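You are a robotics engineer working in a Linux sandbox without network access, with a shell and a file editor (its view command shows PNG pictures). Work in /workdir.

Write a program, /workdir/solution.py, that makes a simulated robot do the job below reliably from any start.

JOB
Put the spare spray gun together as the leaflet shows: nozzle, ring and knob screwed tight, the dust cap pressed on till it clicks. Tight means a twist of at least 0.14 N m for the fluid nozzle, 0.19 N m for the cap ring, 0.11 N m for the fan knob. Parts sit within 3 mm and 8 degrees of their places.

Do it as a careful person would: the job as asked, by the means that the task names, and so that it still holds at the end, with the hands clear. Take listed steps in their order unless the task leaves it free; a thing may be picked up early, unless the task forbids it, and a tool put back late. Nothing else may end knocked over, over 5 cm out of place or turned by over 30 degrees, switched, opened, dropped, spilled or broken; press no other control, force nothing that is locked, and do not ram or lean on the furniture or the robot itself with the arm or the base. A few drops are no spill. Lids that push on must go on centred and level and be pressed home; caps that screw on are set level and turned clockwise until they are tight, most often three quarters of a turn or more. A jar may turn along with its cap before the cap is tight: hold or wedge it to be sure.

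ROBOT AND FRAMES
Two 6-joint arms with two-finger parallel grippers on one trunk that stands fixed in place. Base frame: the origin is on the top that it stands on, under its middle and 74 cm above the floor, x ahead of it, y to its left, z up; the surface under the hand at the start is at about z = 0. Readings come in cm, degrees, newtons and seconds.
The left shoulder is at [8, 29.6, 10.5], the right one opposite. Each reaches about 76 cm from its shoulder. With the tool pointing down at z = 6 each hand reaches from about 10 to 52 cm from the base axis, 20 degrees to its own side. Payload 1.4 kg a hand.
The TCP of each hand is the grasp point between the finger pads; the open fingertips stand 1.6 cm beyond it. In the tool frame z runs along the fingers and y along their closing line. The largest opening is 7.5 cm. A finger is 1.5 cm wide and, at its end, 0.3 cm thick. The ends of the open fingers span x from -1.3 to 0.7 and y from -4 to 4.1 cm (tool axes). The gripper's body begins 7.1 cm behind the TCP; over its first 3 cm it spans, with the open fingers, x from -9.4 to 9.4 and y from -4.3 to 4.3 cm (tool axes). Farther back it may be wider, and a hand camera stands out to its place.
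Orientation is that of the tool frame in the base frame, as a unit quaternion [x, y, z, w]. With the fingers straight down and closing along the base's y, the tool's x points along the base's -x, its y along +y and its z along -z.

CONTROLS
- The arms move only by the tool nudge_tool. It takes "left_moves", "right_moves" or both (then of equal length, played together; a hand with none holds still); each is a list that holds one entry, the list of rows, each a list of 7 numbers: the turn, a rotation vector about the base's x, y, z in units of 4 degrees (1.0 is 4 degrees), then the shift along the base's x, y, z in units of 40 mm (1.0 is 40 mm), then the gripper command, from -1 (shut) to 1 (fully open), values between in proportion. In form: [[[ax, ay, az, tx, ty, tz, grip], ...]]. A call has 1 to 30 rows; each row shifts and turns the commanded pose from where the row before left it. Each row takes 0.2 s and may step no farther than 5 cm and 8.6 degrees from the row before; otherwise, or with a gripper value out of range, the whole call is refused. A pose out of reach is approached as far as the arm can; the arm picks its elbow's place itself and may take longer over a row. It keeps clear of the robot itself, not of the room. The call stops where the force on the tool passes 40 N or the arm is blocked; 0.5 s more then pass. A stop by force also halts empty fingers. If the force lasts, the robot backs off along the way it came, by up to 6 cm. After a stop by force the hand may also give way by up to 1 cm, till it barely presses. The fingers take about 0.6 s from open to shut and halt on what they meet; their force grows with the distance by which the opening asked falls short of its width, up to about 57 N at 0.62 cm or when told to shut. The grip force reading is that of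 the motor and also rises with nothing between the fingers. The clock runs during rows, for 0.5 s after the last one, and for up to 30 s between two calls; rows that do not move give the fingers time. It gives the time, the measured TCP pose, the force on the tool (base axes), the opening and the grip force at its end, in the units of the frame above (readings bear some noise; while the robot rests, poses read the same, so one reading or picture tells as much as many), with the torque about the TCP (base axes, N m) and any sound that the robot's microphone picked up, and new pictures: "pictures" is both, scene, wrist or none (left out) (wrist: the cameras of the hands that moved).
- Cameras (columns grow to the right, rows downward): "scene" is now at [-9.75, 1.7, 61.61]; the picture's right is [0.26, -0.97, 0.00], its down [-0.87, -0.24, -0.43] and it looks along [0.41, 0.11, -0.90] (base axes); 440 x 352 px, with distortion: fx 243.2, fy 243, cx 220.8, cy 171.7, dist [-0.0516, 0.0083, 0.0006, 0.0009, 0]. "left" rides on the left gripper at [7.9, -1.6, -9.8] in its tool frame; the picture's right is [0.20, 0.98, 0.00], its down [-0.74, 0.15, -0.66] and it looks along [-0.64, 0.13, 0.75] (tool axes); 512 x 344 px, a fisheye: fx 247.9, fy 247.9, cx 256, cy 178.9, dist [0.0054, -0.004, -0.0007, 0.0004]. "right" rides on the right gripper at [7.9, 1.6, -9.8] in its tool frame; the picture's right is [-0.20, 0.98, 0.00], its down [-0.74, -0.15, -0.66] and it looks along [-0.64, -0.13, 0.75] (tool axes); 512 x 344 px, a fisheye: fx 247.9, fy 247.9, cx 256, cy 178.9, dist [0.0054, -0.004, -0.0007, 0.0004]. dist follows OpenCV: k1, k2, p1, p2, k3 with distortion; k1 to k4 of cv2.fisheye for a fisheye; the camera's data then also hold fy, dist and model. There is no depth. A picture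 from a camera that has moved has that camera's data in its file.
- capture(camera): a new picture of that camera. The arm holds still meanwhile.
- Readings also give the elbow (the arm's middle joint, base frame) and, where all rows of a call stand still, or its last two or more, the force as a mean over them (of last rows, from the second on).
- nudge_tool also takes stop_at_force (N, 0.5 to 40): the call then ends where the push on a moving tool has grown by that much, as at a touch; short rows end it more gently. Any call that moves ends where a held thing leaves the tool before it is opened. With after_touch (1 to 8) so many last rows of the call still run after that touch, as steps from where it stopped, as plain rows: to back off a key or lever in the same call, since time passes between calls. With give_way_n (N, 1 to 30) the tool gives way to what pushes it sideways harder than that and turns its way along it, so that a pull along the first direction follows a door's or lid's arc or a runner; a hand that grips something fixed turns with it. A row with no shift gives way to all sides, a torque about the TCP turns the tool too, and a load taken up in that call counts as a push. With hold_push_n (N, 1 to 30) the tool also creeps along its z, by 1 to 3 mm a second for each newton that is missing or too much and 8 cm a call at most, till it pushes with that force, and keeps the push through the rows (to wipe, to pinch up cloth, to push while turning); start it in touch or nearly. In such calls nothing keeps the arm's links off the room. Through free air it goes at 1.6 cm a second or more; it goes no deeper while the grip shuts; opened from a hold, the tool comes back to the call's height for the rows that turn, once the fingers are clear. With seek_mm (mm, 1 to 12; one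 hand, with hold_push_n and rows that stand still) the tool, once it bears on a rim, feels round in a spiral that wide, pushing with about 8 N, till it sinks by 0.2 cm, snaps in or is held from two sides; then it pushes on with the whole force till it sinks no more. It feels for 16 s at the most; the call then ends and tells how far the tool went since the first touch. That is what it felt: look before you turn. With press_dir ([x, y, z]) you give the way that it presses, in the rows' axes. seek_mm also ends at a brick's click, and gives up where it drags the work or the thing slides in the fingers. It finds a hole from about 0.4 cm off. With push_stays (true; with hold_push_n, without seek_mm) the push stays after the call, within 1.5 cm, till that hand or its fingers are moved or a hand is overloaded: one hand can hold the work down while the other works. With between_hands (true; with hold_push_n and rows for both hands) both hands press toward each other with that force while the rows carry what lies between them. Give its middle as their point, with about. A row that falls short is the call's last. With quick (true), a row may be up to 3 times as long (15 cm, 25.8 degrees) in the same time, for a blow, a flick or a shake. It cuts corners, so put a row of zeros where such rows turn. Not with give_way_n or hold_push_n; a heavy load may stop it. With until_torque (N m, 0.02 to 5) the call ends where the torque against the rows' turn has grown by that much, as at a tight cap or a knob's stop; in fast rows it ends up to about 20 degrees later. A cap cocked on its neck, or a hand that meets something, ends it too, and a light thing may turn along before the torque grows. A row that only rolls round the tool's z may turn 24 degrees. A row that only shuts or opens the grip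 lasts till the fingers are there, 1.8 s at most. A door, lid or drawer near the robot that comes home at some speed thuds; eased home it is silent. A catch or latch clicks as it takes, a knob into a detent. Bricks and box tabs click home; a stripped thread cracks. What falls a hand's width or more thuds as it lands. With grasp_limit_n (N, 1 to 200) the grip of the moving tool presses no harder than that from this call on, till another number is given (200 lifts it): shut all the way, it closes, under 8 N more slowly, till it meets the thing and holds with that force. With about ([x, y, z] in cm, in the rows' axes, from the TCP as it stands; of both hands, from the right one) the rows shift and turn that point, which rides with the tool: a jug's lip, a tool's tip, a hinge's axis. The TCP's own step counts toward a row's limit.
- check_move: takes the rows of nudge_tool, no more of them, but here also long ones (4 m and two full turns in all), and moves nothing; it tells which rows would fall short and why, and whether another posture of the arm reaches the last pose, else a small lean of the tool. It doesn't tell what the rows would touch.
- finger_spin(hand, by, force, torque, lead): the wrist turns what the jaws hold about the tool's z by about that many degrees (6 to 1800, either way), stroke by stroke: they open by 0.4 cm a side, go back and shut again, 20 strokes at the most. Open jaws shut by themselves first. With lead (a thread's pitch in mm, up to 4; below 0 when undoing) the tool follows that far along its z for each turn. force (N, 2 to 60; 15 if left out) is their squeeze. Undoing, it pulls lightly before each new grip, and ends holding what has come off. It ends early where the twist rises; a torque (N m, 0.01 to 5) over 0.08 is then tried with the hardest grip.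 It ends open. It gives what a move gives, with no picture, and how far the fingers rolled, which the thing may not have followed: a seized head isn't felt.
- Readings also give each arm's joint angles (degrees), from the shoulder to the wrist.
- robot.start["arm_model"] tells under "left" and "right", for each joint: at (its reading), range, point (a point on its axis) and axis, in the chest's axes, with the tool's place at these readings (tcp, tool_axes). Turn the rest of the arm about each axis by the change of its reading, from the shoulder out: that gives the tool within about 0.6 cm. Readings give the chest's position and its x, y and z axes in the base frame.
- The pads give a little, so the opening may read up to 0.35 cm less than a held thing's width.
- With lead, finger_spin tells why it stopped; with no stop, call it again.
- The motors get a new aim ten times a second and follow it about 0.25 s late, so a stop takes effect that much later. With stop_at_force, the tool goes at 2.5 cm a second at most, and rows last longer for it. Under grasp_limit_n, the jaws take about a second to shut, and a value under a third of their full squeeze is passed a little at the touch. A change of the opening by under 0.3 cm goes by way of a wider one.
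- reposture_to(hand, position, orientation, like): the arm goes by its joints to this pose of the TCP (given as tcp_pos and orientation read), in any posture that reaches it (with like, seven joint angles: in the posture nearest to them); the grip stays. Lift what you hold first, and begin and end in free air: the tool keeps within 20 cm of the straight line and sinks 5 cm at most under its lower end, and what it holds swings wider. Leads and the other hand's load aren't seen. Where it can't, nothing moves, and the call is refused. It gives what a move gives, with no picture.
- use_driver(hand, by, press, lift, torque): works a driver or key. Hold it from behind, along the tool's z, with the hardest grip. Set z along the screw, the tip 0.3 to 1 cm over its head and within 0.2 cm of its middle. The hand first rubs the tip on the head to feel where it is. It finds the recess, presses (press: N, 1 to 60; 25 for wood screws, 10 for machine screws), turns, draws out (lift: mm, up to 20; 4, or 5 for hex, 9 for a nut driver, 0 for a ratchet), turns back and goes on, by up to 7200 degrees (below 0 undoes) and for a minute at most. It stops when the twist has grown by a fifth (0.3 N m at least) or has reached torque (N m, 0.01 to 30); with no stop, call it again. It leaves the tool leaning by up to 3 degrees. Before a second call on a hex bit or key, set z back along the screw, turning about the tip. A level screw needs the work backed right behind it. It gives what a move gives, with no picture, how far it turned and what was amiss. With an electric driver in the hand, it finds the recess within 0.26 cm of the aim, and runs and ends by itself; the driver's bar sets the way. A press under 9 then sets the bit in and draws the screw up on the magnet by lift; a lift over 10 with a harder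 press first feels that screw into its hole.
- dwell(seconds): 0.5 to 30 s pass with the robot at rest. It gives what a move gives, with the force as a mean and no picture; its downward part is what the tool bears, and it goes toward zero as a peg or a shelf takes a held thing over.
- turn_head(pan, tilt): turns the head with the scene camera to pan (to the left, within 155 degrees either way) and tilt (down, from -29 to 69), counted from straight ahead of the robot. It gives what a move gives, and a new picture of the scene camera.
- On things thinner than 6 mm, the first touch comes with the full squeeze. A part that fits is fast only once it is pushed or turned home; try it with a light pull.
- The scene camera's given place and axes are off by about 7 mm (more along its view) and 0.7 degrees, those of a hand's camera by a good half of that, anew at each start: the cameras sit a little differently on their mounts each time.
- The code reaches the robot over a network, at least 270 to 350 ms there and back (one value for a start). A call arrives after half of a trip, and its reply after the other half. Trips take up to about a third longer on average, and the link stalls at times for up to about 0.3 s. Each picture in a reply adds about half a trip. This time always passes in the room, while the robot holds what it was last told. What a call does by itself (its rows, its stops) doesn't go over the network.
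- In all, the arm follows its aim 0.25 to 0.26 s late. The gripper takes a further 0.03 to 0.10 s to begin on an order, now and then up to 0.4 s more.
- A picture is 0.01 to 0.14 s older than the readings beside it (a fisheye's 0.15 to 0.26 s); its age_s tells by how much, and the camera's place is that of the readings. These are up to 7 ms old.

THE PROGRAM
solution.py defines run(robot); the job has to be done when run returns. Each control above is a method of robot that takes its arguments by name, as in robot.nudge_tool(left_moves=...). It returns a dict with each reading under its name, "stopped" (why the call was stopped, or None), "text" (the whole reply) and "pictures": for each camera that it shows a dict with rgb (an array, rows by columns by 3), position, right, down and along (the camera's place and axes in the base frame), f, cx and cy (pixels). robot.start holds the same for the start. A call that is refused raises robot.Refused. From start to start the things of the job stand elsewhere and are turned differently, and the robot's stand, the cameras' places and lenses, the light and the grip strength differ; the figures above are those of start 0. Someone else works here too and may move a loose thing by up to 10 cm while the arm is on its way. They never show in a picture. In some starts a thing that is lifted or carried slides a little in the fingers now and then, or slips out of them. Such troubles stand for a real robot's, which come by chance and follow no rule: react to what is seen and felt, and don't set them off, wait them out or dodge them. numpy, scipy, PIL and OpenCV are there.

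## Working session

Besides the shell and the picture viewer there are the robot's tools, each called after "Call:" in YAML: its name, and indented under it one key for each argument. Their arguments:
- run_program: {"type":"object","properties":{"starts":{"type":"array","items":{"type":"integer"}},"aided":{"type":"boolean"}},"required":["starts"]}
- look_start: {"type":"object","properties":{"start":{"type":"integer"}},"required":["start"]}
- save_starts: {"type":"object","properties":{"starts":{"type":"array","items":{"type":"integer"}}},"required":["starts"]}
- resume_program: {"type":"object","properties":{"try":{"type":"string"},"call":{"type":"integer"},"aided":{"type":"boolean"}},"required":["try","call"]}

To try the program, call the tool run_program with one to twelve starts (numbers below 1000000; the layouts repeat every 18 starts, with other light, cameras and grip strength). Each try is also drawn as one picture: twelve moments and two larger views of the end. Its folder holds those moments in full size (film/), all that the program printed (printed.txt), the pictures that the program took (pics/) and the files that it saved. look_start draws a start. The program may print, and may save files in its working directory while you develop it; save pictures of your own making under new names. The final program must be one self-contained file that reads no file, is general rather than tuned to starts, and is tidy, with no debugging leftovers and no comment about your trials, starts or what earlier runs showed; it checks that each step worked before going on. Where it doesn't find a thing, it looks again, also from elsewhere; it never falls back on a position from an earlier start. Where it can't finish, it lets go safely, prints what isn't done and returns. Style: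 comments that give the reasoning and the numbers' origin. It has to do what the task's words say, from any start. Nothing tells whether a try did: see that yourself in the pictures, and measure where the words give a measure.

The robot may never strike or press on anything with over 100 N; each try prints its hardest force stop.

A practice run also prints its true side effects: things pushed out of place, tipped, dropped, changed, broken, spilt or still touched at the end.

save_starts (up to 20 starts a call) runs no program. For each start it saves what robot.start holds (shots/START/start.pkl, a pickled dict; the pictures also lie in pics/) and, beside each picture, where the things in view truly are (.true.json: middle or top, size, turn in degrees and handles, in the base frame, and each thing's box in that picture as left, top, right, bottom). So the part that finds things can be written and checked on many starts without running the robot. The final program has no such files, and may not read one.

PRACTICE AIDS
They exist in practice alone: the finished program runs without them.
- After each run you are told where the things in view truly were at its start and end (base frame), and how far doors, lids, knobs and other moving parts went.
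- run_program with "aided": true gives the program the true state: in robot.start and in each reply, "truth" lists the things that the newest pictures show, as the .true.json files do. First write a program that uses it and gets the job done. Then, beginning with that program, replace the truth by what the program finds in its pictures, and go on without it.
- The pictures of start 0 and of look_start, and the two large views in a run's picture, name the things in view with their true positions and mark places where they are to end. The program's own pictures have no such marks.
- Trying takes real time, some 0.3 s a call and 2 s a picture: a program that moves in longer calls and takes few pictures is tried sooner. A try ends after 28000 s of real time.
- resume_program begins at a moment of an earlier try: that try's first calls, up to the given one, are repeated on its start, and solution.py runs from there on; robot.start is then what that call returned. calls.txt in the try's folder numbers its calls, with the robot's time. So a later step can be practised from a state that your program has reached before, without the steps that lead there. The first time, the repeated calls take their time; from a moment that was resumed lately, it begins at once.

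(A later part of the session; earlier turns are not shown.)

```bash
cd /workdir && cat src/k_job.py
```

```text
# ---------------------------------------------------------------- the job

# The joints' friction adds up to this much (N m) to the twist that is read while a part turns freely.
IDLE_TWIST = 0.14


class Job(Cell):

    def on_gun(self, part, held, z, heading, aside=(0, 0)):
        """The tool's pose that brings a part, held so, upright to a height over its place."""
        yaw = heading + 90 - bearing(held[1, :3])
        if part is AIR_CAP:
            # The ring drags it clockwise by a degree or three.
            yaw -= wrap(yaw - bearing(self.gun[:, 1]) - 1.5, 180)
        return pose(apply(self.gun, part.axis + (*aside, z)), turn(Z * yaw)) @ inv(held)

    def height(self, arm, held):
        return (arm.tool @ held)[2, 3]

    def gun_grips(self, part, T, rise):
        return {arm: Grips(arm, part, self.gun @ T, rise, AT_GUN) for arm in self.arms}

    # -- getting a part into the hand

    def plan_pick(self, part, T, at_gun):
        """The best (value, arm, heading, pitch); bringing out the other arm has to be worth it."""
        picks = [(arm, *best_pick(arm, part, T, at_gun[arm], bearing(self.gun[:, 1]))) for arm in self.arms]
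        return max(((value * (0.8 if self.folded(arm) else 1), arm, *grip) for arm, value, *grip in picks),
                   key=lambda pick: pick[0])

    def fetch(self, part):
        """Ends with the part in a hand that can put it on the gun; on the way it may be put down and taken anew."""
        at_gun = self.gun_grips(part, pose(part.axis + part.rest * Z), part.clear - part.rest + 0.8)
        for _ in range(6):
            arm = next((arm for arm in self.arms if arm.part), None)
            if arm is None:
                if part not in self.places:
                    self.search(part)
                value, arm, heading, pitch = self.plan_pick(part, self.places[part], at_gun)
                if not value:
                    self.miss(part, self.places[part][:3, 3])
                    raise Setback(f"the {part.name} seems to lie where no hand can grip it")
                if not arm.calibrated:
                    self.use(arm)
                    return self.fetch(part)
                self.use(arm)
                self.take(arm, part, heading, pitch)
            if self.ways_on(arm)[1].any():
                return arm
            self.put_down(arm, at_gun)
        raise Setback(f"no grip was found that gets the {part.name} to the gun")

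    def take(self, arm, part, heading, pitch):
        """Comes down round a loose part, looking at it three times on the way, grips it and lifts it."""
        def grip(lift=0.0):
            return shifted(grip_on(part, self.places[part], squared_up(part, self.places[part], heading), pitch), lift * Z)

        arm.opening = min(OPEN, part.width + SLACK + 0.6)
        arm.go(grip(5.5))
        view, planned = self.view(arm.picture(), arm), self.places[part]
        score, T = self.sight_part(view, part, 4)
        if score < 0.55:
            self.miss(part, planned[:3, 3])
            self.survey(view, 0.9)
            raise Setback(f"the {part.name} is not where it was seen")
        self.note(part, T, score)
        if flat_distance(apply(T, part.middle), apply(planned, part.middle)) > 2 or angle_between(T[:3, 2], planned[:3, 2]) > 25:
            raise Setback(f"the {part.name} lies otherwise than it seemed")
        for lift in (2.8, 0):
            arm.glide(grip(lift))
            view = self.view(arm.picture(), arm)
            score, T = self.sight_part(view, part, 0.6)
            if score < 0.15 and lift:
                raise Setback(f"the {part.name} went out of sight")
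            # Between the fingers less of it shows, so a fit that jumps is more likely wrong than the one before.
            if score > 0.55 and flat_distance(apply(T, part.middle), apply(self.places[part], part.middle)) < 0.3 + lift / 4:
                self.note(part, T, score)
        arm.settle(grip(), (0.1, 0.1, 0.06), 3)
        self.shut(arm, part, part.squeeze)
        # The fingers have pulled it into their middle, and turned the nozzle's flats or a lying part to face them.
        T, across = self.places[part], unit(arm.tool[:3, 1] * (1, 1, 0))
        waist = apply(T, Z * part.waist)
        T = about(waist, Z * (arm.heading - squared_up(part, T, arm.heading))) @ T
        T = shifted(T, across * (across @ (apply(arm.tool, arm.point) - waist)))
        arm.part, arm.held = part, inv(arm.tool) @ T
        self.forget(part)
        self.levels[part], self.missed_at[part] = [0], []
        # The first centimetre goes slowly, as a washer has to come off its peg.
        arm.glide(shifted(arm.tool, 1.2 * Z), 0.4, free=False)
        arm.glide(shifted(arm.tool, 3.5 * Z), 1.5)
        self.check_load(arm)
        self.sight_load(arm, arm.picture())

    def shut(self, arm, part, squeeze):
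        arm.set_fingers(0, grasp_limit_n=squeeze)
        # The pads give by up to 0.35 cm.
        if not -0.4 < arm.gap - part.width < 0.12:
            arm.play([arm.aim] * 3)
        if not -0.4 < arm.gap - part.width < 0.12:
            raise Setback(f"the fingers closed to {arm.gap:.1f} cm on the {part.name}")

    def check_load(self, arm):
        if arm.part and arm.gap < arm.part.width - 0.6:
            part, arm.part = arm.part, None
            self.miss(part, apply(arm.tool, arm.held[:3, 3]), fallen=True)
            raise Setback(f"the {part.name} slipped out of the fingers")

    def put_down(self, arm, at_gun):
        """Puts the load on a free spot from which it is better to take: upright if the hand can turn so far."""
        part = arm.part
        spots = np.c_[grid((12, 45, 4.0), (-36, 37, 4.0)), np.zeros(9 * 19)]
        space = self.room.distance(spots, ["table"])
        # Most grips are feasible some 24 cm from an arm's base, with 9 cm of space.
        suits = ramp(space, 3.5, 9) * np.exp(-((flat_distance(spots, arm.chain.base) - 24) / 16) ** 2)
        grips = [pose(R=hand_axes(0, pitch)) for pitch in PITCHES]
        grips = [shifted(T, -apply(T @ arm.held, part.middle)) for T in grips]
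        grips = [shifted(T, -Z * min(part.lowest(T @ arm.held), apply(T, TIP_CORNERS)[:, 2].min())) for T in grips]
        leans = np.array([lean_of(T @ arm.held) for T in grips])
        # Let go with a lean of up to 20 degrees, a part rocks onto its underside or its side.
        worth = np.maximum(ramp(leans, 20, 0), 0.01 * ramp(np.abs(leans - 90), 30, 0))
        best = 0, None, None
        for _ in range(6):
            spot = spots[suits.argmax()]
            suits *= ramp(flat_distance(spots, spot), 0, 14)
            headings = bearing(spot - arm.chain.base) + SWINGS[::2]
            poses = pose(spot) @ spun_round(grips, np.zeros(3), headings)
            values = np.zeros(poses.shape[:2])
            values[worth > 0] = ease(arm, part, poses[worth > 0], 4, ["table"]) * worth[worth > 0, None] * FACING[::2]
            if values.any():
                goal = poses[np.unravel_index(values.argmax(), values.shape)]
                T = goal @ arm.held
                axis = Z if lean_of(T) < 45 else T[:3, 2] * (1, 1, 0)
                T = part.resting(turn(swing(T[:3, 2], axis)) @ T[:3, :3], spot)
                value = self.plan_pick(part, T, at_gun)[0] * values.max() ** 0.5
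                best = max(best, (value, goal, T), key=lambda option: option[0])
        _, goal, T = best
        if goal is None:
            raise Setback(f"there is no spot to put the {part.name} down")
        arm.go(shifted(goal, 3.5 * Z))
        self.check_load(arm)
        arm.glide(shifted(goal, 0.5 * Z))
        arm.glide(shifted(goal, -0.1 * Z), 0.2, free=False)
        arm.part = None
        self.note(part, T)
        self.leans[part] = part.falls() if angle_between(T[:3, 2], (goal @ arm.held)[:3, 2]) > 8 or lean_of(T) > 45 else [0]
        arm.set_fingers(min(OPEN, part.width + SLACK))
        arm.glide(shifted(arm.tool, 4.5 * Z))

    # -- putting it on

    def ways_on(self, arm):
        """Headings, and the ease with which the hand can put its load on the gun at each."""
        part = arm.part
        headings = bearing(apply(self.gun, part.axis) - arm.chain.base) + SWINGS
        poses = np.array([self.on_gun(part, arm.held, part.rest, heading) for heading in headings])
        # The fingers of a hand that stood a part up, or that leans over backward, do not hold it as the gun needs.
        tips = apply(inv(arm.held), TIP_CORNERS)[:, 2].min()
        fit_to_use = abs(tips - part.tip) < 0.5 and arm.held[0, 2] < 0
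        return headings, ease(arm, part, poses, part.clear - part.rest + 0.8, AT_GUN) * FACING * fit_to_use

    def aim_at_gun(self, arm):
        """One picture shows both the gun and the load, so the errors of arm and camera drop out."""
        self.check_load(arm)
        picture = arm.picture()
        self.sight_gun(arm, picture)
        self.sight_load(arm, picture)

    def put_on(self, arm):
        """Lowers the load onto its place. A threaded part gets its first turn before the fingers let go."""
        part = arm.part
        headings, eases = self.ways_on(arm)
        heading, last = headings[eases.argmax()], widest(headings, eases)[1]
        if part.turns:
            # Beginning a little anticlockwise of the easiest heading leaves room for the first turn.
            heading = max((h for h, e in zip(headings, eases) if h <= heading + 40 and e > 0.6 * eases.max()))

        def over(z, aside=(0, 0)):
            return self.on_gun(part, arm.held, z, heading, aside)

        arm.go(over(part.clear + 2))
        self.aim_at_gun(arm)
        for z in sorted({part.clear + 0.4, part.mouth + 0.4}, reverse=True):
            arm.glide(over(z), 0.6)
            self.aim_at_gun(arm)
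            arm.settle(over(z))
        # It is led at most 0.8 cm lower than it is, which makes 3 N. Where it catches on a rim it is led round
        # in a widening circle; friction keeps it some 0.4 cm behind.
        circle_radius = 0.0
        while True:
            before = self.height(arm, arm.held)
            z = max(before - 0.8, part.rest - 0.4)
            if circle_radius:
                poses = [over(z, aside[:2]) for aside in circle(circle_radius, 0, 12)] + [over(z)]
            else:
                poses = [over(min(before, z + up)) for up in (0.6, 0.4, 0.2, 0)]
            arm.follow(arm.postures(poses, arm.q), free=False)
            now = self.height(arm, arm.held)
            if now < part.rest + 0.2 and z < part.rest - 0.3:
                break
            circle_radius = 0.0 if now < before - 0.25 else max(circle_radius + 0.15, 0.3)
            if circle_radius > 1:
                raise Setback(f"the {part.name} caught {now - part.rest:.1f} cm over its place")
        self.check_load(arm)
        arm.part = None
        self.set_fitted(part, pose(part.axis + part.rest * Z, (inv(self.gun) @ arm.tool @ arm.held)[:3, :3]))
        if part.turns and last < heading - 15:
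            self.twist(arm, part, arm.held, heading, max(last + 5, heading - 90), until_torque=1.3 * part.tight)
        self.let_go(arm, part)

    def let_go(self, arm, part):
        """Opens, rises over the part, and sees how it sits."""
        arm.relax()
        arm.set_fingers(2 * part.radius + 1.2)
        top = max(self.fitted[part][2, 3] + part.height, part.clear)
        arm.glide(shifted(arm.tool, Z * (top + 1.2 - apply(arm.tool, TIP_CORNERS)[:, 2].min())))
        for again in (False, True):
            if again:
                arm.glide(shifted(arm.tool, Z - 2.5 * turn(Z * arm.heading) @ X))
            picture = arm.picture()
            self.sight_gun(arm, picture)
            T = self.sight_fitted(arm, picture, part)
            if T is not None:
                self.set_fitted(part, T)
                if self.sits(part):
                    return
        if T is None:
            self.set_fitted(part, None)
            self.miss(part, apply(self.gun, part.axis), fallen=True)
        raise Setback(f"the {part.name} does not sit as it should")

    def sits(self, part):
        """Whether a part was last seen level, and as low as it goes without being screwed or pressed."""
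        if part not in self.fitted:
            return False
        T = self.fitted[part]
        askew = part is AIR_CAP and abs(wrap(bearing(T[:, 0]) - 91.5, 180)) > 4
        return T[2, 3] < (SEAL.seat if part is SEAL else part.rest) + 0.2 and lean_of(T) < 5 and not askew

    def regrip(self, part):
        """Grips a part on the gun where the hand can turn farthest. Gives arm, grip and range of headings."""
        options = [(min(span, 130) * leaning ** 0.5 * (0.8 if self.folded(arm) else 1), arm, pitch, stroke)
                   for arm, grips in self.gun_grips(part, self.fitted[part], 3).items()
                   for pitch, leaning, span, stroke in zip(PITCHES, LEANING, grips.spans, grips.strokes)]
        value, arm, pitch, (first, last) = max(options, key=lambda option: option[0])
        if not value:
            raise Setback(f"no hand reaches the {part.name} on the gun")
        if not arm.calibrated:
            self.use(arm)
            return self.regrip(part)
        self.use(arm)
        first, last = first - 3, last + 3
        heading = self.first_heading(part, first) if part.turns and self.sits(part) else (first + last) / 2

        def grip(lift=0.0):
            T = self.gun @ self.fitted[part]
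            return shifted(grip_on(part, T, squared_up(part, T, heading), pitch), lift * Z)

        arm.opening = 2 * part.radius + 1.2
        arm.go(grip(max(part.height, part.clear - part.seat) - part.tip + 1.2))
        self.sight_gun(arm, arm.picture())
        arm.glide(grip())
        self.sight_gun(arm, arm.picture())
        arm.settle(grip(), (0.07, 0.07, 0.07), 3)
        self.shut(arm, part, part.squeeze)
        return arm, inv(grip()) @ self.gun @ self.fitted[part], (first, last)

    def first_heading(self, part, limit):
        heading = squared_up(part, self.gun @ self.fitted[part], limit)
        return heading - 60 * (heading > limit + 7)

    def take_off(self, part):
        """Lifts a part that does not sit well off the gun, to put it on anew."""
        arm, _, _ = self.regrip(part)
        arm.part, arm.held = part, inv(arm.tool) @ self.gun @ self.fitted[part]
        self.set_fitted(part, None)
        self.withdraw(arm)

    # -- making it fast

    def twist(self, arm, part, held, first, last, **options):
        """Turns the gripped part clockwise from heading to heading, with 1 N on it. Tells whether that was stopped."""
        before, T = arm.heading, self.fitted[part]
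        headings = np.linspace(first, last, int((first - last) / 6) + 2)[1:]
        poses = [self.on_gun(part, held, T[2, 3] - 0.25, heading) for heading in headings]
        stopped = arm.play(arm.aims_for(arm.postures(poses, arm.q)), **options)
        turned = wrap(before - arm.heading - 150) + 150
        z = max(part.seat, T[2, 3] - (part.rest - part.seat) * turned / (360 * part.turns))
        self.set_fitted(part, pose(part.axis + z * Z, turn(Z * (bearing(T[:, 0]) - turned))))
        self.turned[part] += turned
        return stopped

    def resistance(self, arm, part):
        """The twist (N m) about the part's axis with which it holds the hand back."""
        return (arm.moment + np.cross(arm.tool[:3, 3] - apply(self.gun, part.axis), arm.force) / 100)[2]

    def screw(self, part):
        """Turns the part stroke by stroke till it resists with half as much again as is asked, beyond friction."""
        self.set_fitted(part, pose(part.axis + self.fitted[part][2, 3] * Z, turn(Z * bearing(self.fitted[part][:, 0]))))
        arm, held, (first, last) = self.regrip(part)
        squeeze, enough = part.squeeze, 1.5 * part.tight + IDLE_TWIST

        def heading():
            return (first + last) / 2 + wrap(arm.heading - (first + last) / 2)

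        for _ in range(90):
            stopped = self.twist(arm, part, held, heading(), last, until_torque=1.3 * part.tight)
            if stopped or self.resistance(arm, part) > enough:
                # A stop slackens the arm, so the twist is taken up again in small steps, and read after each.
                for goal in np.arange(heading() - 4, max(heading() - 45, last - 5), -4):
                    self.twist(arm, part, held, goal + 4, goal)
                    if self.resistance(arm, part) > enough:
                        return self.let_go(arm, part)
            if self.turned[part] > 360 * part.turns + 200:
                # The thread must be at its end, so the fingers are slipping.
                squeeze = min(1.25 * squeeze, 55)
            if self.turned[part] > 360 * part.turns + 1000:
                break
            arm.opening = 2 * part.radius + 1.2
            back = self.first_heading(part, first)
            headings = np.linspace(heading(), back, int(abs(back - heading()) / 7.5) + 2)[1:]
            arm.follow(arm.postures([self.on_gun(part, held, self.fitted[part][2, 3], h) for h in headings], arm.q))
            self.shut(arm, part, squeeze)
        raise Setback(f"the {part.name} does not get tight")

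    def press(self, part):
        """Presses the part down, a little harder each time, till it clicks; that takes some 11 N."""
        arm, _, _ = self.regrip(part)
        slack, arm.sounds = arm.aim.copy(), ""
        for force in (8, 14, 20, 26):
            clicked = "snap" in arm.sounds or "click" in arm.sounds
            arm.play([*np.linspace(arm.aim, slack + arm.give(-Z * force), 4)[1:]])
            if clicked:
                break
        clicked = "snap" in arm.sounds or "click" in arm.sounds
        self.let_go(arm, part)
        if not clicked and self.fitted[part][2, 3] > part.seat + 0.08:
            raise Setback(f"the {part.name} did not click")

    # -- the whole

    def withdraw(self, arm):
        """Rises straight out of whatever the hand is in, with its load if it has one."""
        if not arm.part and arm.opening == 0:
            arm.set_fingers(min(OPEN, arm.gap + SLACK))
        lifts = np.arange(0, 8.0, 0.5)
        postures, _ = arm.solve(np.array([shifted(arm.tool, lift * Z) for lift in lifts]), arm.q)
        clear = arm.clearance(postures, gap=0.0) > 1
        if not clear[0]:
            arm.glide(shifted(arm.tool, Z * lifts[clear.argmax() if clear.any() else -1]), 0.6)

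    def complete(self, part):
        if part in self.fitted and not self.sits(part):
            self.take_off(part)
        if part not in self.fitted:
            self.put_on(self.fetch(part))
        if part.turns:
            self.screw(part)
            if self.fitted[part][2, 3] > part.seat + 0.2:
                raise Setback(f"the {part.name} is tight but not down")
        elif part is DUST_CAP:
            self.press(part)

    def recover(self):
        for arm in self.arms:
            if not self.folded(arm):
                try:
                    # Rows that stand still give the fingers time to show whether they have lost their load.
                    arm.play([arm.aim] * 3)
                    self.check_load(arm)
                except Setback as reason:
                    print(reason)
                try:
                    self.withdraw(arm)
                except Setback as reason:
                    print(reason)

    def persist(self, step, *arguments, tries):
        for _ in range(tries):
            try:
                step(*arguments)
                return True
            except (Setback, self.robot.Refused) as reason:
                print(reason)
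                self.recover()
        return False

    def stand_clear(self):
        for arm in sorted(self.arms, key=self.folded):
            if arm.part:
                self.put_down(arm, self.gun_grips(arm.part, pose(arm.part.axis + arm.part.rest * Z), 3))
            self.fold(arm)

    def work(self):
        self.turned = dict.fromkeys(PARTS, 0.0)
        to_do = list(PARTS)
        if self.persist(self.look_round, tries=3):
            while to_do and self.persist(self.complete, to_do[0], tries=10):
                print(f"the {to_do.pop(0).name} is on")
        self.persist(self.stand_clear, tries=3)
        print("not done: " + ", ".join(part.name for part in to_do) if to_do else "the gun is put together")


def run(robot):
    Job(robot).work()
```

```bash
cd /workdir && cat src/h_arm.py src/j_plan.py
```

```text
# ---------------------------------------------------------------- calibration

class Calibration:
    """A Kalman filter for the gun's place and for what makes each hand lie elsewhere than it is read.

    Joint offsets, a slightly tilted base and the camera's seat explain the gun's looks from all sides
    to 0.4 mm. What is left is the slack: it holds only near the posture where it was seen."""

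    SPREADS = {"offset": (1.2, 1, 1, 3, 2, 2.5), "slack": (0.1, 0.05, 0.05, 0.06, 0.09, 0.09),
               "base": (0.3, 0.3, 0.2, 0.6, 0.6, 0.01), "mount": (0.4, 0.4, 0.4, 0.4, 0.4, 0.4)}

    def __init__(self):
        names = [(side, name) for side in ("left", "right") for name in self.SPREADS]
        self.index = {key: slice(3 + 6 * i, 9 + 6 * i) for i, key in enumerate(names)}
        self.spread = np.concatenate([(1, 1, 2), *(self.SPREADS[name] for _, name in names)])
        self.x, self.P = np.zeros(len(self.spread)), np.diag(self.spread ** 2)

    def get(self, side, name):
        return self.x[self.index[side, name]]

    def forget_slack(self, side, degrees_moved):
        keep = np.ones(len(self.x))
        keep[self.index[side, "slack"]] = 0.8 * np.exp(-degrees_moved / 8)
        self.x *= keep
        self.P = self.P * np.outer(keep, keep) + np.diag((1 - keep ** 2) * self.spread ** 2)

    def update(self, residual, noise):
        """Takes in a measurement, unless it is too unlikely. residual() must work from self.x."""
        before = self.x.copy()
        for _ in range(2):
            here, r, H = self.x.copy(), residual(), []
            for step in 1e-3 * np.eye(len(here)):
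                self.x = here + step
                H.append((r - residual()) / 1e-3)
            H = np.array(H).T
            S = H @ self.P @ H.T + noise
            surprise = r + H @ (here - before)
            gain = self.P @ H.T @ np.linalg.inv(S)
            self.x = before + gain @ surprise
        if surprise @ np.linalg.solve(S, surprise) > 60:
            self.x = before
            return False
        self.P = self.P - gain @ S @ gain.T
        return True


# ---------------------------------------------------------------- one arm

class Setback(Exception):
    """A step did not work out, and things have to be looked at again."""


OPEN = 7.5
# The arm folded up over its base, fingers ahead and about 30 cm high. One arm waits so while the other works.
FOLDED = vec(0, -25, 80, 75, 90, 0)
# Friction lets each motor rest this far (degrees) behind its aim; from back-and-forth steps.
DEAD_BAND = vec(0.22, 0.42, 0.5, 0.35, 0.3, 0.33)
# The base joint bears no weight, so its link floats in the gear's play.
PLAY = vec(0.13, 0, 0, 0, 0, 0)
# N m for a degree between aim and joint; from the force readings while pressing.
STIFFNESS = np.radians(vec(80, 80, 80, 40, 10, 10))


class Arm:
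    """Moves one arm. Postures are those of the motors; poses are true ones, by the calibration."""

    def __init__(self, robot, side, room, calibration):
        self.robot, self.side, self.room, self.calibration = robot, side, room, calibration
        self.chain = Chain(robot.start, side)
        self.nominal_mount = nominal_mount(side)
        self.other = None
        self.part, self.held = None, None       # what the hand holds, and its pose in the tool's frame
        self.link, self.sounds = self.chain.at.copy(), ""
        self.read(robot.start)
        self.aim, self.centre, self.seen_from = self.q.copy(), np.zeros(6), self.q.copy()
        self.opening = self.sent_opening = OPEN
        self.calibrated = False

    def read(self, reply):
        def value(name):
            return reply[f"{self.side}_{name}"]
        T = pose(value("tcp_pos"), Rotation.from_quat(value("orientation")).as_matrix())
        self.q = self.chain.posture(value("joint angles"), T)
        self.link = np.clip(self.link, self.q - PLAY, self.q + PLAY)
        self.gap, self.force, self.moment = value("finger_gap"), vec(*value("ft_force")), vec(*value("moment"))
        self.sounds += str(reply.get("heard") or "")

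    # -- where things are

    def errors(self):
        offset, slack, base, mount = (self.calibration.get(self.side, name) for name in Calibration.SPREADS)
        return offset + slack, pose(base[:3]) @ about(self.chain.base, base[3:])

    @property
    def mount(self):
        return moved(self.nominal_mount, self.calibration.get(self.side, "mount"), np.zeros(3))

    def tools(self, postures):
        offset, base = self.errors()
        return base @ self.chain.forward(postures + offset)[0]

    @property
    def tool(self):
        return self.tools(self.link)[0]

    @property
    def heading(self):
        return bearing(self.tool[:, 1]) - 90

    @property
    def camera(self):
        return self.tool @ self.mount

    def solve(self, poses, seed=None):
        """Postures for these poses, and how many degrees each keeps from the joints' ends (-99: none)."""
        offset, base = self.errors()
        q, reached = self.chain.inverse(inv(base) @ poses, seed)
        q = q - offset
        return q, np.where(reached, np.minimum(q - self.chain.low, self.chain.high - q).min(1), -99)

    def balls(self, postures, gap=None):
        """Middles and radii of balls that cover the hand, with its load, and of those that cover the arm."""
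        hand = hand_balls(self.gap if gap is None else gap, self.nominal_mount[:3, 3])
        if self.part:
            load = *apply(self.held, self.part.middle), np.hypot(self.part.radius, self.part.height / 2)
            hand = np.vstack([load, hand])
        T = self.tools(postures)
        rods = list(zip(self.chain.links(postures), (2, 6, 6, 2)))
        return ((np.einsum("nij,bj->nbi", T[:, :3, :3], hand[:, :3]) + T[:, None, :3, 3], hand[:, 3]),
                (np.concatenate([np.linspace(a, b, n, axis=1) for (a, b, _), n in rods], 1),
                 np.concatenate([np.full(n, r) for (_, _, r), n in rods])))

    def clearance(self, postures, skip=(), gap=None, touching=()):
        """How far (cm) the arm keeps from the room, from its own base and from the other, folded, arm.

        The things in skip do not count; those in touching count for all but the fingertips and the load."""
        postures = np.atleast_2d(postures)
        (hand, hand_radii), (arm, arm_radii) = self.balls(postures, gap)
        points, radii = np.concatenate([hand, arm[:, 4:]], 1), np.r_[hand_radii, arm_radii[4:]]
        n = TIP_BALLS + bool(self.part)
        best = np.minimum((self.room.distance(points[:, :n], (*skip, *touching)) - radii[:n]).min(1),
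                          (self.room.distance(points[:, n:], skip) - radii[n:]).min(1))
        for a, b, radius in self.chain.links(postures)[:2]:
            best = np.minimum(best, (rod_distance(hand, a, b) - hand_radii - radius).min(1))
        for middles, other_radii in self.other.balls(FOLDED[None], OPEN):
            apart = cdist(points.reshape(-1, 3), middles[0]).reshape(*points.shape[:2], -1)
            best = np.minimum(best, (apart - other_radii - radii[:, None]).min((1, 2)) - 1.5)
        return best

    # -- moving

    def play(self, aims, **options):
        """Sends the motors through these aims, a row each, after the fingers have gone to their opening.

        Tells why the robot stopped, if it did."""
        aims = [*aims] if self.opening == self.sent_opening else [self.aim, *aims]
        ends = np.vstack([self.aim, aims])
        T = self.chain.forward(ends)[0]
        # A row may shift by 5 cm and turn by 8.6 degrees.
        sizes = [max(np.linalg.norm((b - a)[:3, 3]) / 4.6, np.linalg.norm(rotvec(b @ inv(a))) / 8.1) for a, b in zip(T, T[1:])]
        aims = np.vstack([np.linspace(a, b, int(size) + 2)[1:] for a, b, size in zip(ends, ends[1:], sizes)])
        self.sent_opening = self.opening
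        grip = float(np.clip(2 * self.opening / OPEN - 1, -1, 1))
        for i in range(0, len(aims), 30):
            chunk = aims[i:i + 30]
            T = self.chain.forward(np.vstack([self.aim, chunk]))[0]
            rows = [[*(rotvec(b[:3, :3] @ a[:3, :3].T) / 4).tolist(), *((b - a)[:3, 3] / 4).tolist(), grip]
                    for a, b in zip(T, T[1:])]
            motor = self.q
            for aim in chunk - self.centre:
                motor = np.clip(motor, aim - DEAD_BAND, aim + DEAD_BAND)
                self.link = np.clip(self.link, motor - PLAY, motor + PLAY)
            reply = self.robot.nudge_tool(**{f"{self.side}_moves": [rows]}, **options)
            self.read(reply)
            self.aim = self.q + self.centre if reply["stopped"] else chunk[-1].copy()
            if reply["stopped"]:
                return reply["stopped"]
        return None

    def learn_centre(self, before, gain):
        """After a move through free air: a motor that turned rests at the trailing end of its dead band."""
        behind, turned = self.aim - self.q, self.q - before
        self.centre = np.clip(self.centre, behind - DEAD_BAND, behind + DEAD_BAND)
        self.centre += gain * (np.abs(turned) > 0.12) * (behind - np.sign(turned) * DEAD_BAND - self.centre)

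    @property
    def lead(self):
        """Where each aim stands in its dead band, from -1 to 1."""
        return (self.aim - self.centre - self.link) / (DEAD_BAND + PLAY)

    def aims_for(self, postures):
        """Aims that take the links through these postures, leading each by its friction and play."""
        lead, aims = self.lead, []
        for q, step in zip(postures, np.diff(np.vstack([self.link, postures]), axis=0)):
            lead = np.clip(lead + step / 0.05, -1, 1)
            aims.append(q + self.centre + lead * (DEAD_BAND + PLAY))
        return aims + aims[-1:]

    def follow(self, postures, free=True):
        """Goes through these postures; free says that nothing touches the hand at their end."""
        before = np.vstack([self.q, postures])[max(len(postures) - 2, 0)]
        stopped = self.play(self.aims_for(postures))
        if stopped:
            raise Setback(f"the {self.side} arm {stopped}")
        if free:
            self.learn_centre(before, 0.6 if len(postures) > 1 else 0.9)

    def travel(self, goal, margin=2.5):
        """Goes to a posture by a free way."""
        way = route(self.clearance, self.q, goal, self.chain.low, self.chain.high, margin)
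        if way is None:
            raise Setback(f"the {self.side} arm found no free way")
        legs = [between(a, b, 1.25) for a, b in zip(way, way[1:])]
        # Short steps at each corner keep the lagging arm from cutting it.
        self.follow(np.vstack([np.vstack([leg[:-1], 0.75 * leg[-1] + 0.25 * np.vstack([a, leg])[-2], leg[-1]])
                               for a, leg in zip(way, legs)]))

    def postures(self, poses, seed):
        """Postures that take the tool through these poses.

        Where a joint would pass its end, it stays there, and the hand keeps its place but leans a little."""
        offset, base = self.errors()
        low, high = self.chain.low + 0.7, self.chain.high - 0.7
        postures = []
        for T in poses:
            (seed,), (room,) = self.solve(T, seed)
            if room < -12:
                raise Setback(f"a pose is out of the {self.side} arm's reach")
            q = np.clip(seed, low, high)
            for _ in range(3 if room < 0.7 else 0):
                (error,), (J,) = self.chain.miss((inv(base) @ T)[None], q + offset, 0.02)
                q = np.clip(q + np.linalg.pinv(J * (q > low) * (q < high)) @ error, low, high)
            postures.append(q)
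        return np.array(postures)

    def go(self, goal, margin=2.0):
        self.travel(self.postures([goal], None)[0], margin)

    def glide(self, goal, step=1.0, free=True):
        """Takes the tool straight to a pose, in rows of so many cm (or four times as many degrees)."""
        here = self.tool
        shift, spin = goal[:3, 3] - here[:3, 3], rotvec(goal[:3, :3] @ here[:3, :3].T)
        n = int(max(np.linalg.norm(shift), np.linalg.norm(spin) / 4) / step) + 1
        self.follow(self.postures([pose(here[:3, 3] + t * shift, turn(t * spin) @ here[:3, :3])
                                   for t in np.linspace(0, 1, n + 1)[1:]], self.q), free)

    @property
    def point(self):
        """What has to be placed exactly, in the tool's frame: the load's underside, or the fingertips."""
        return self.held[:3, 3] if self.part else Z * 1.3

    def jacobian(self):
        """That point's shift (cm) and the tool's turn (degrees) for a degree of each joint."""
        (T,), (J,) = self.chain.jacobian(self.link + self.errors()[0])
        return np.vstack([J[:3] + np.radians(np.cross(J[3:].T, T[:3, :3] @ self.point)).T, J[3:]])

    def settle(self, goal, within=(0.06, 0.06, 0.12), tries=5):
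        """Corrects the pose till the readings put the point within so many cm of its goal.

        A joint that goes on the way it went lands within about 0.05 degrees, one that turns back within 0.18.
        So each step moves those joints only that promise the least error."""
        weight = vec(*(0.06 / np.asarray(within)), 0.05, 0.05, 0.04)
        for _ in range(tries):
            error = np.r_[apply(goal, self.point) - apply(self.tool, self.point), rotvec(goal @ inv(self.tool))]
            if np.all(np.abs(error) < (*within, 2, 2, 2)):
                return
            J, best = self.jacobian() * weight[:, None], (np.inf, None)
            for chosen in np.ndindex((2,) * 6):
                step = np.linalg.pinv(J * chosen) @ (error * weight) * chosen
                doubt = np.where(step * self.lead > 0.5 * np.abs(step), 0.05, 0.18) * chosen
                cost = ((J @ step - error * weight) ** 2).sum() + ((J * doubt) ** 2).sum()
                best = min(best, (cost, step), key=lambda option: option[0])
            if not best[1].any():
                return
            step = best[1] + 0.05 * np.sign(best[1]) * (np.abs(best[1]) < 0.05)
            self.follow([np.clip(self.link + step, self.chain.low + 0.7, self.chain.high - 0.7)])

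    def give(self, force):
        """How far (degrees) the aims have to lie beyond the joints for the point to push with this force (N)."""
        return np.degrees(self.jacobian()[:3].T @ force) / 100 / STIFFNESS

    def relax(self):
        """Takes the aims back to where the arm is, so that it no longer pushes."""
        self.play([self.q + self.centre])

    def set_fingers(self, opening, **options):
        self.opening = opening
        self.play([self.aim], **options)

    def picture(self):
        if np.any(self.q != self.seen_from):
            self.calibration.forget_slack(self.side, np.linalg.norm(self.q - self.seen_from))
        self.seen_from = self.q.copy()
        return Picture(self.robot.capture(camera=self.side)["pictures"][self.side])


# ---------------------------------------------------------------- choosing grips

# The wrist cannot point straight down as high up as the gun's top, so the hand leans forward by a pitch.
# It closes on a part's sides, and keeps that pitch, and so the part upright, until it lets go.
PITCHES = np.arange(-40, 51, 5)
SWINGS = np.arange(-140, 141, 5)     # headings, counted from the way the arm reaches out
SLACK = 2.0                         # how much wider than a part the fingers open
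TIP_CORNERS = vec((0.4, 0, 1.6), (0.7, 0, 1.3), (-0.62, 0, 1.6))
AT_GUN, AT_TABLE = ("gun", "stack"), ("table", "board")     # what the fingertips may touch there


def grip_on(part, T, heading, pitch):
    """The tool's pose for a part that lies so: the vertical through its waist runs up the middle of the blades."""
    R, waist = hand_axes(0, pitch), apply(T, Z * part.waist)
    tips = waist[2] - (part.waist - part.tip if lean_of(T) < 45 else 0.7)
    ahead = R[0] @ (0.009 * pitch - 0.08, 0, 1.3)
    return pose((*waist[:2], max(tips, 0.05)), turn(Z * heading)) @ pose((-ahead, 0, -(TIP_CORNERS @ R[2]).min()), R)


def squared_up(part, T, heading):
    """The nearest heading at which the fingers close across a lying part, or on two flats of the nozzle."""
    if 45 < lean_of(T) < 135:
        return heading - wrap(heading - bearing(T[:, 2]), 180)
    return heading - wrap(heading + 90 - bearing(T[:, 0]), 60) if part is NOZZLE else heading


def ease(arm, part, poses, rise, touching):
    """How well (over 0: feasible, up to 1) an arm can take these poses round a part, and go straight up from them."""
    flat = poses.reshape(-1, 4, 4)
    result = np.ones(len(flat))
    for lift in (0, rise):
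        good = np.flatnonzero(result > 0)
        if len(good):
            postures, room = arm.solve(pose(lift * Z) @ flat[good])
            clear = arm.clearance(postures, [part.name], part.width + SLACK, touching)
            margins = (room - 1.5) / 6, (clear - 0.3) / 2, (arm.chain.reach_left(postures) - 2) / 7
            result[good] = np.min([result[good], *margins], 0)
    return np.maximum(result, 0).reshape(poses.shape[:-2])


def spun_round(poses, spot, headings):
    """Poses for the heading 0, turned about the vertical through a spot to each of the headings."""
    return np.array([about(spot, Z * heading) for heading in headings]) @ np.array(poses)[:, None]


def widest(headings, eases):
    """The widest range of feasible headings, clockwise from above."""
    edges = np.flatnonzero(np.diff(np.r_[0, eases > 0.05, 0])).reshape(-1, 2)
    if not len(edges):
        return 0.0, 0.0
    first, end = max(edges, key=np.diff)
    return headings[end - 1], headings[first]


# Among equals, the hand that faces the way the arm reaches out leaves most room for corrections.
FACING = 1 - 0.3 * (SWINGS / 140) ** 2
# A pitch of about 22 degrees gives the best pictures and leaves the wrist room.
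LEANING = np.exp(-((PITCHES - 22) / 35) ** 2)
# A little chance in each choice keeps a second try from repeating the first.
CHANCE = np.random.default_rng(0)


class Grips:
    """The ease, by pitch and heading, with which an arm can grip a part that lies so."""

    def __init__(self, arm, part, T, rise, touching):
        spot = apply(T, Z * part.waist)
        self.headings = bearing(spot - arm.chain.base) + SWINGS
        poses = spun_round([grip_on(part, T, 0, pitch) for pitch in PITCHES], spot, self.headings)
        self.ease = ease(arm, part, poses, rise, touching) * FACING * CHANCE.uniform(0.93, 1, poses.shape[:2])
        if touching is AT_GUN:
            self.ease[PITCHES < 5] = 0
        self.strokes = np.array([widest(self.headings, row) for row in self.ease])
        self.spans = self.strokes[:, 0] - self.strokes[:, 1]


# What a grip is worth that only serves to put a part down again: better placed, or stood up, or just turned.
RELAY, STAND_UP, TURN_ROUND = 1e-3, 1e-3, 1e-5


def best_pick(arm, part, T, at_gun, gun_y):
    """The best (value, heading, pitch) for taking up a loose part. With over RELAY it can go straight on the gun."""
    grips = Grips(arm, part, T, 4, AT_TABLE)
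    headings = squared_up(part, T, grips.headings)
    if lean_of(T) < 45:
        onward = np.tile(at_gun.ease.max(1)[:, None], len(headings))
        if part is AIR_CAP:
            # The heading at the gun has to bring the horns along its y.
            fits = np.abs(wrap(at_gun.headings - headings[:, None] + bearing(T[:, 0]) - gun_y, 180)) <= 2.5
            onward = (at_gun.ease[:, None] * fits).max(2)
        if part.turns:
            onward *= np.minimum(0.3 + at_gun.spans / 150, 1)[:, None]
        onward = np.maximum(onward, RELAY) * LEANING[:, None]
    elif lean_of(T) < 135:
        # Turning the hand from one end of its pitches to the other stands a lying part up.
        top_ahead = np.cos(np.radians(headings - bearing(T[:, 2]))) > 0
        needed = PITCHES[:, None] + np.where(top_ahead, 1, -1) * lean_of(T)
        onward = np.maximum(STAND_UP * ramp(np.abs(needed - 2.5), 62, 42), TURN_ROUND * LEANING[:, None])
    else:
        onward = STAND_UP * ramp(np.abs(PITCHES - 2.5), 15, 42)[:, None]
    value = grips.ease * onward * (np.abs(headings - grips.headings) <= 2.5)
    row, column = np.unravel_index(value.argmax(), value.shape)
    return value[row, column], headings[column], PITCHES[row]
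```

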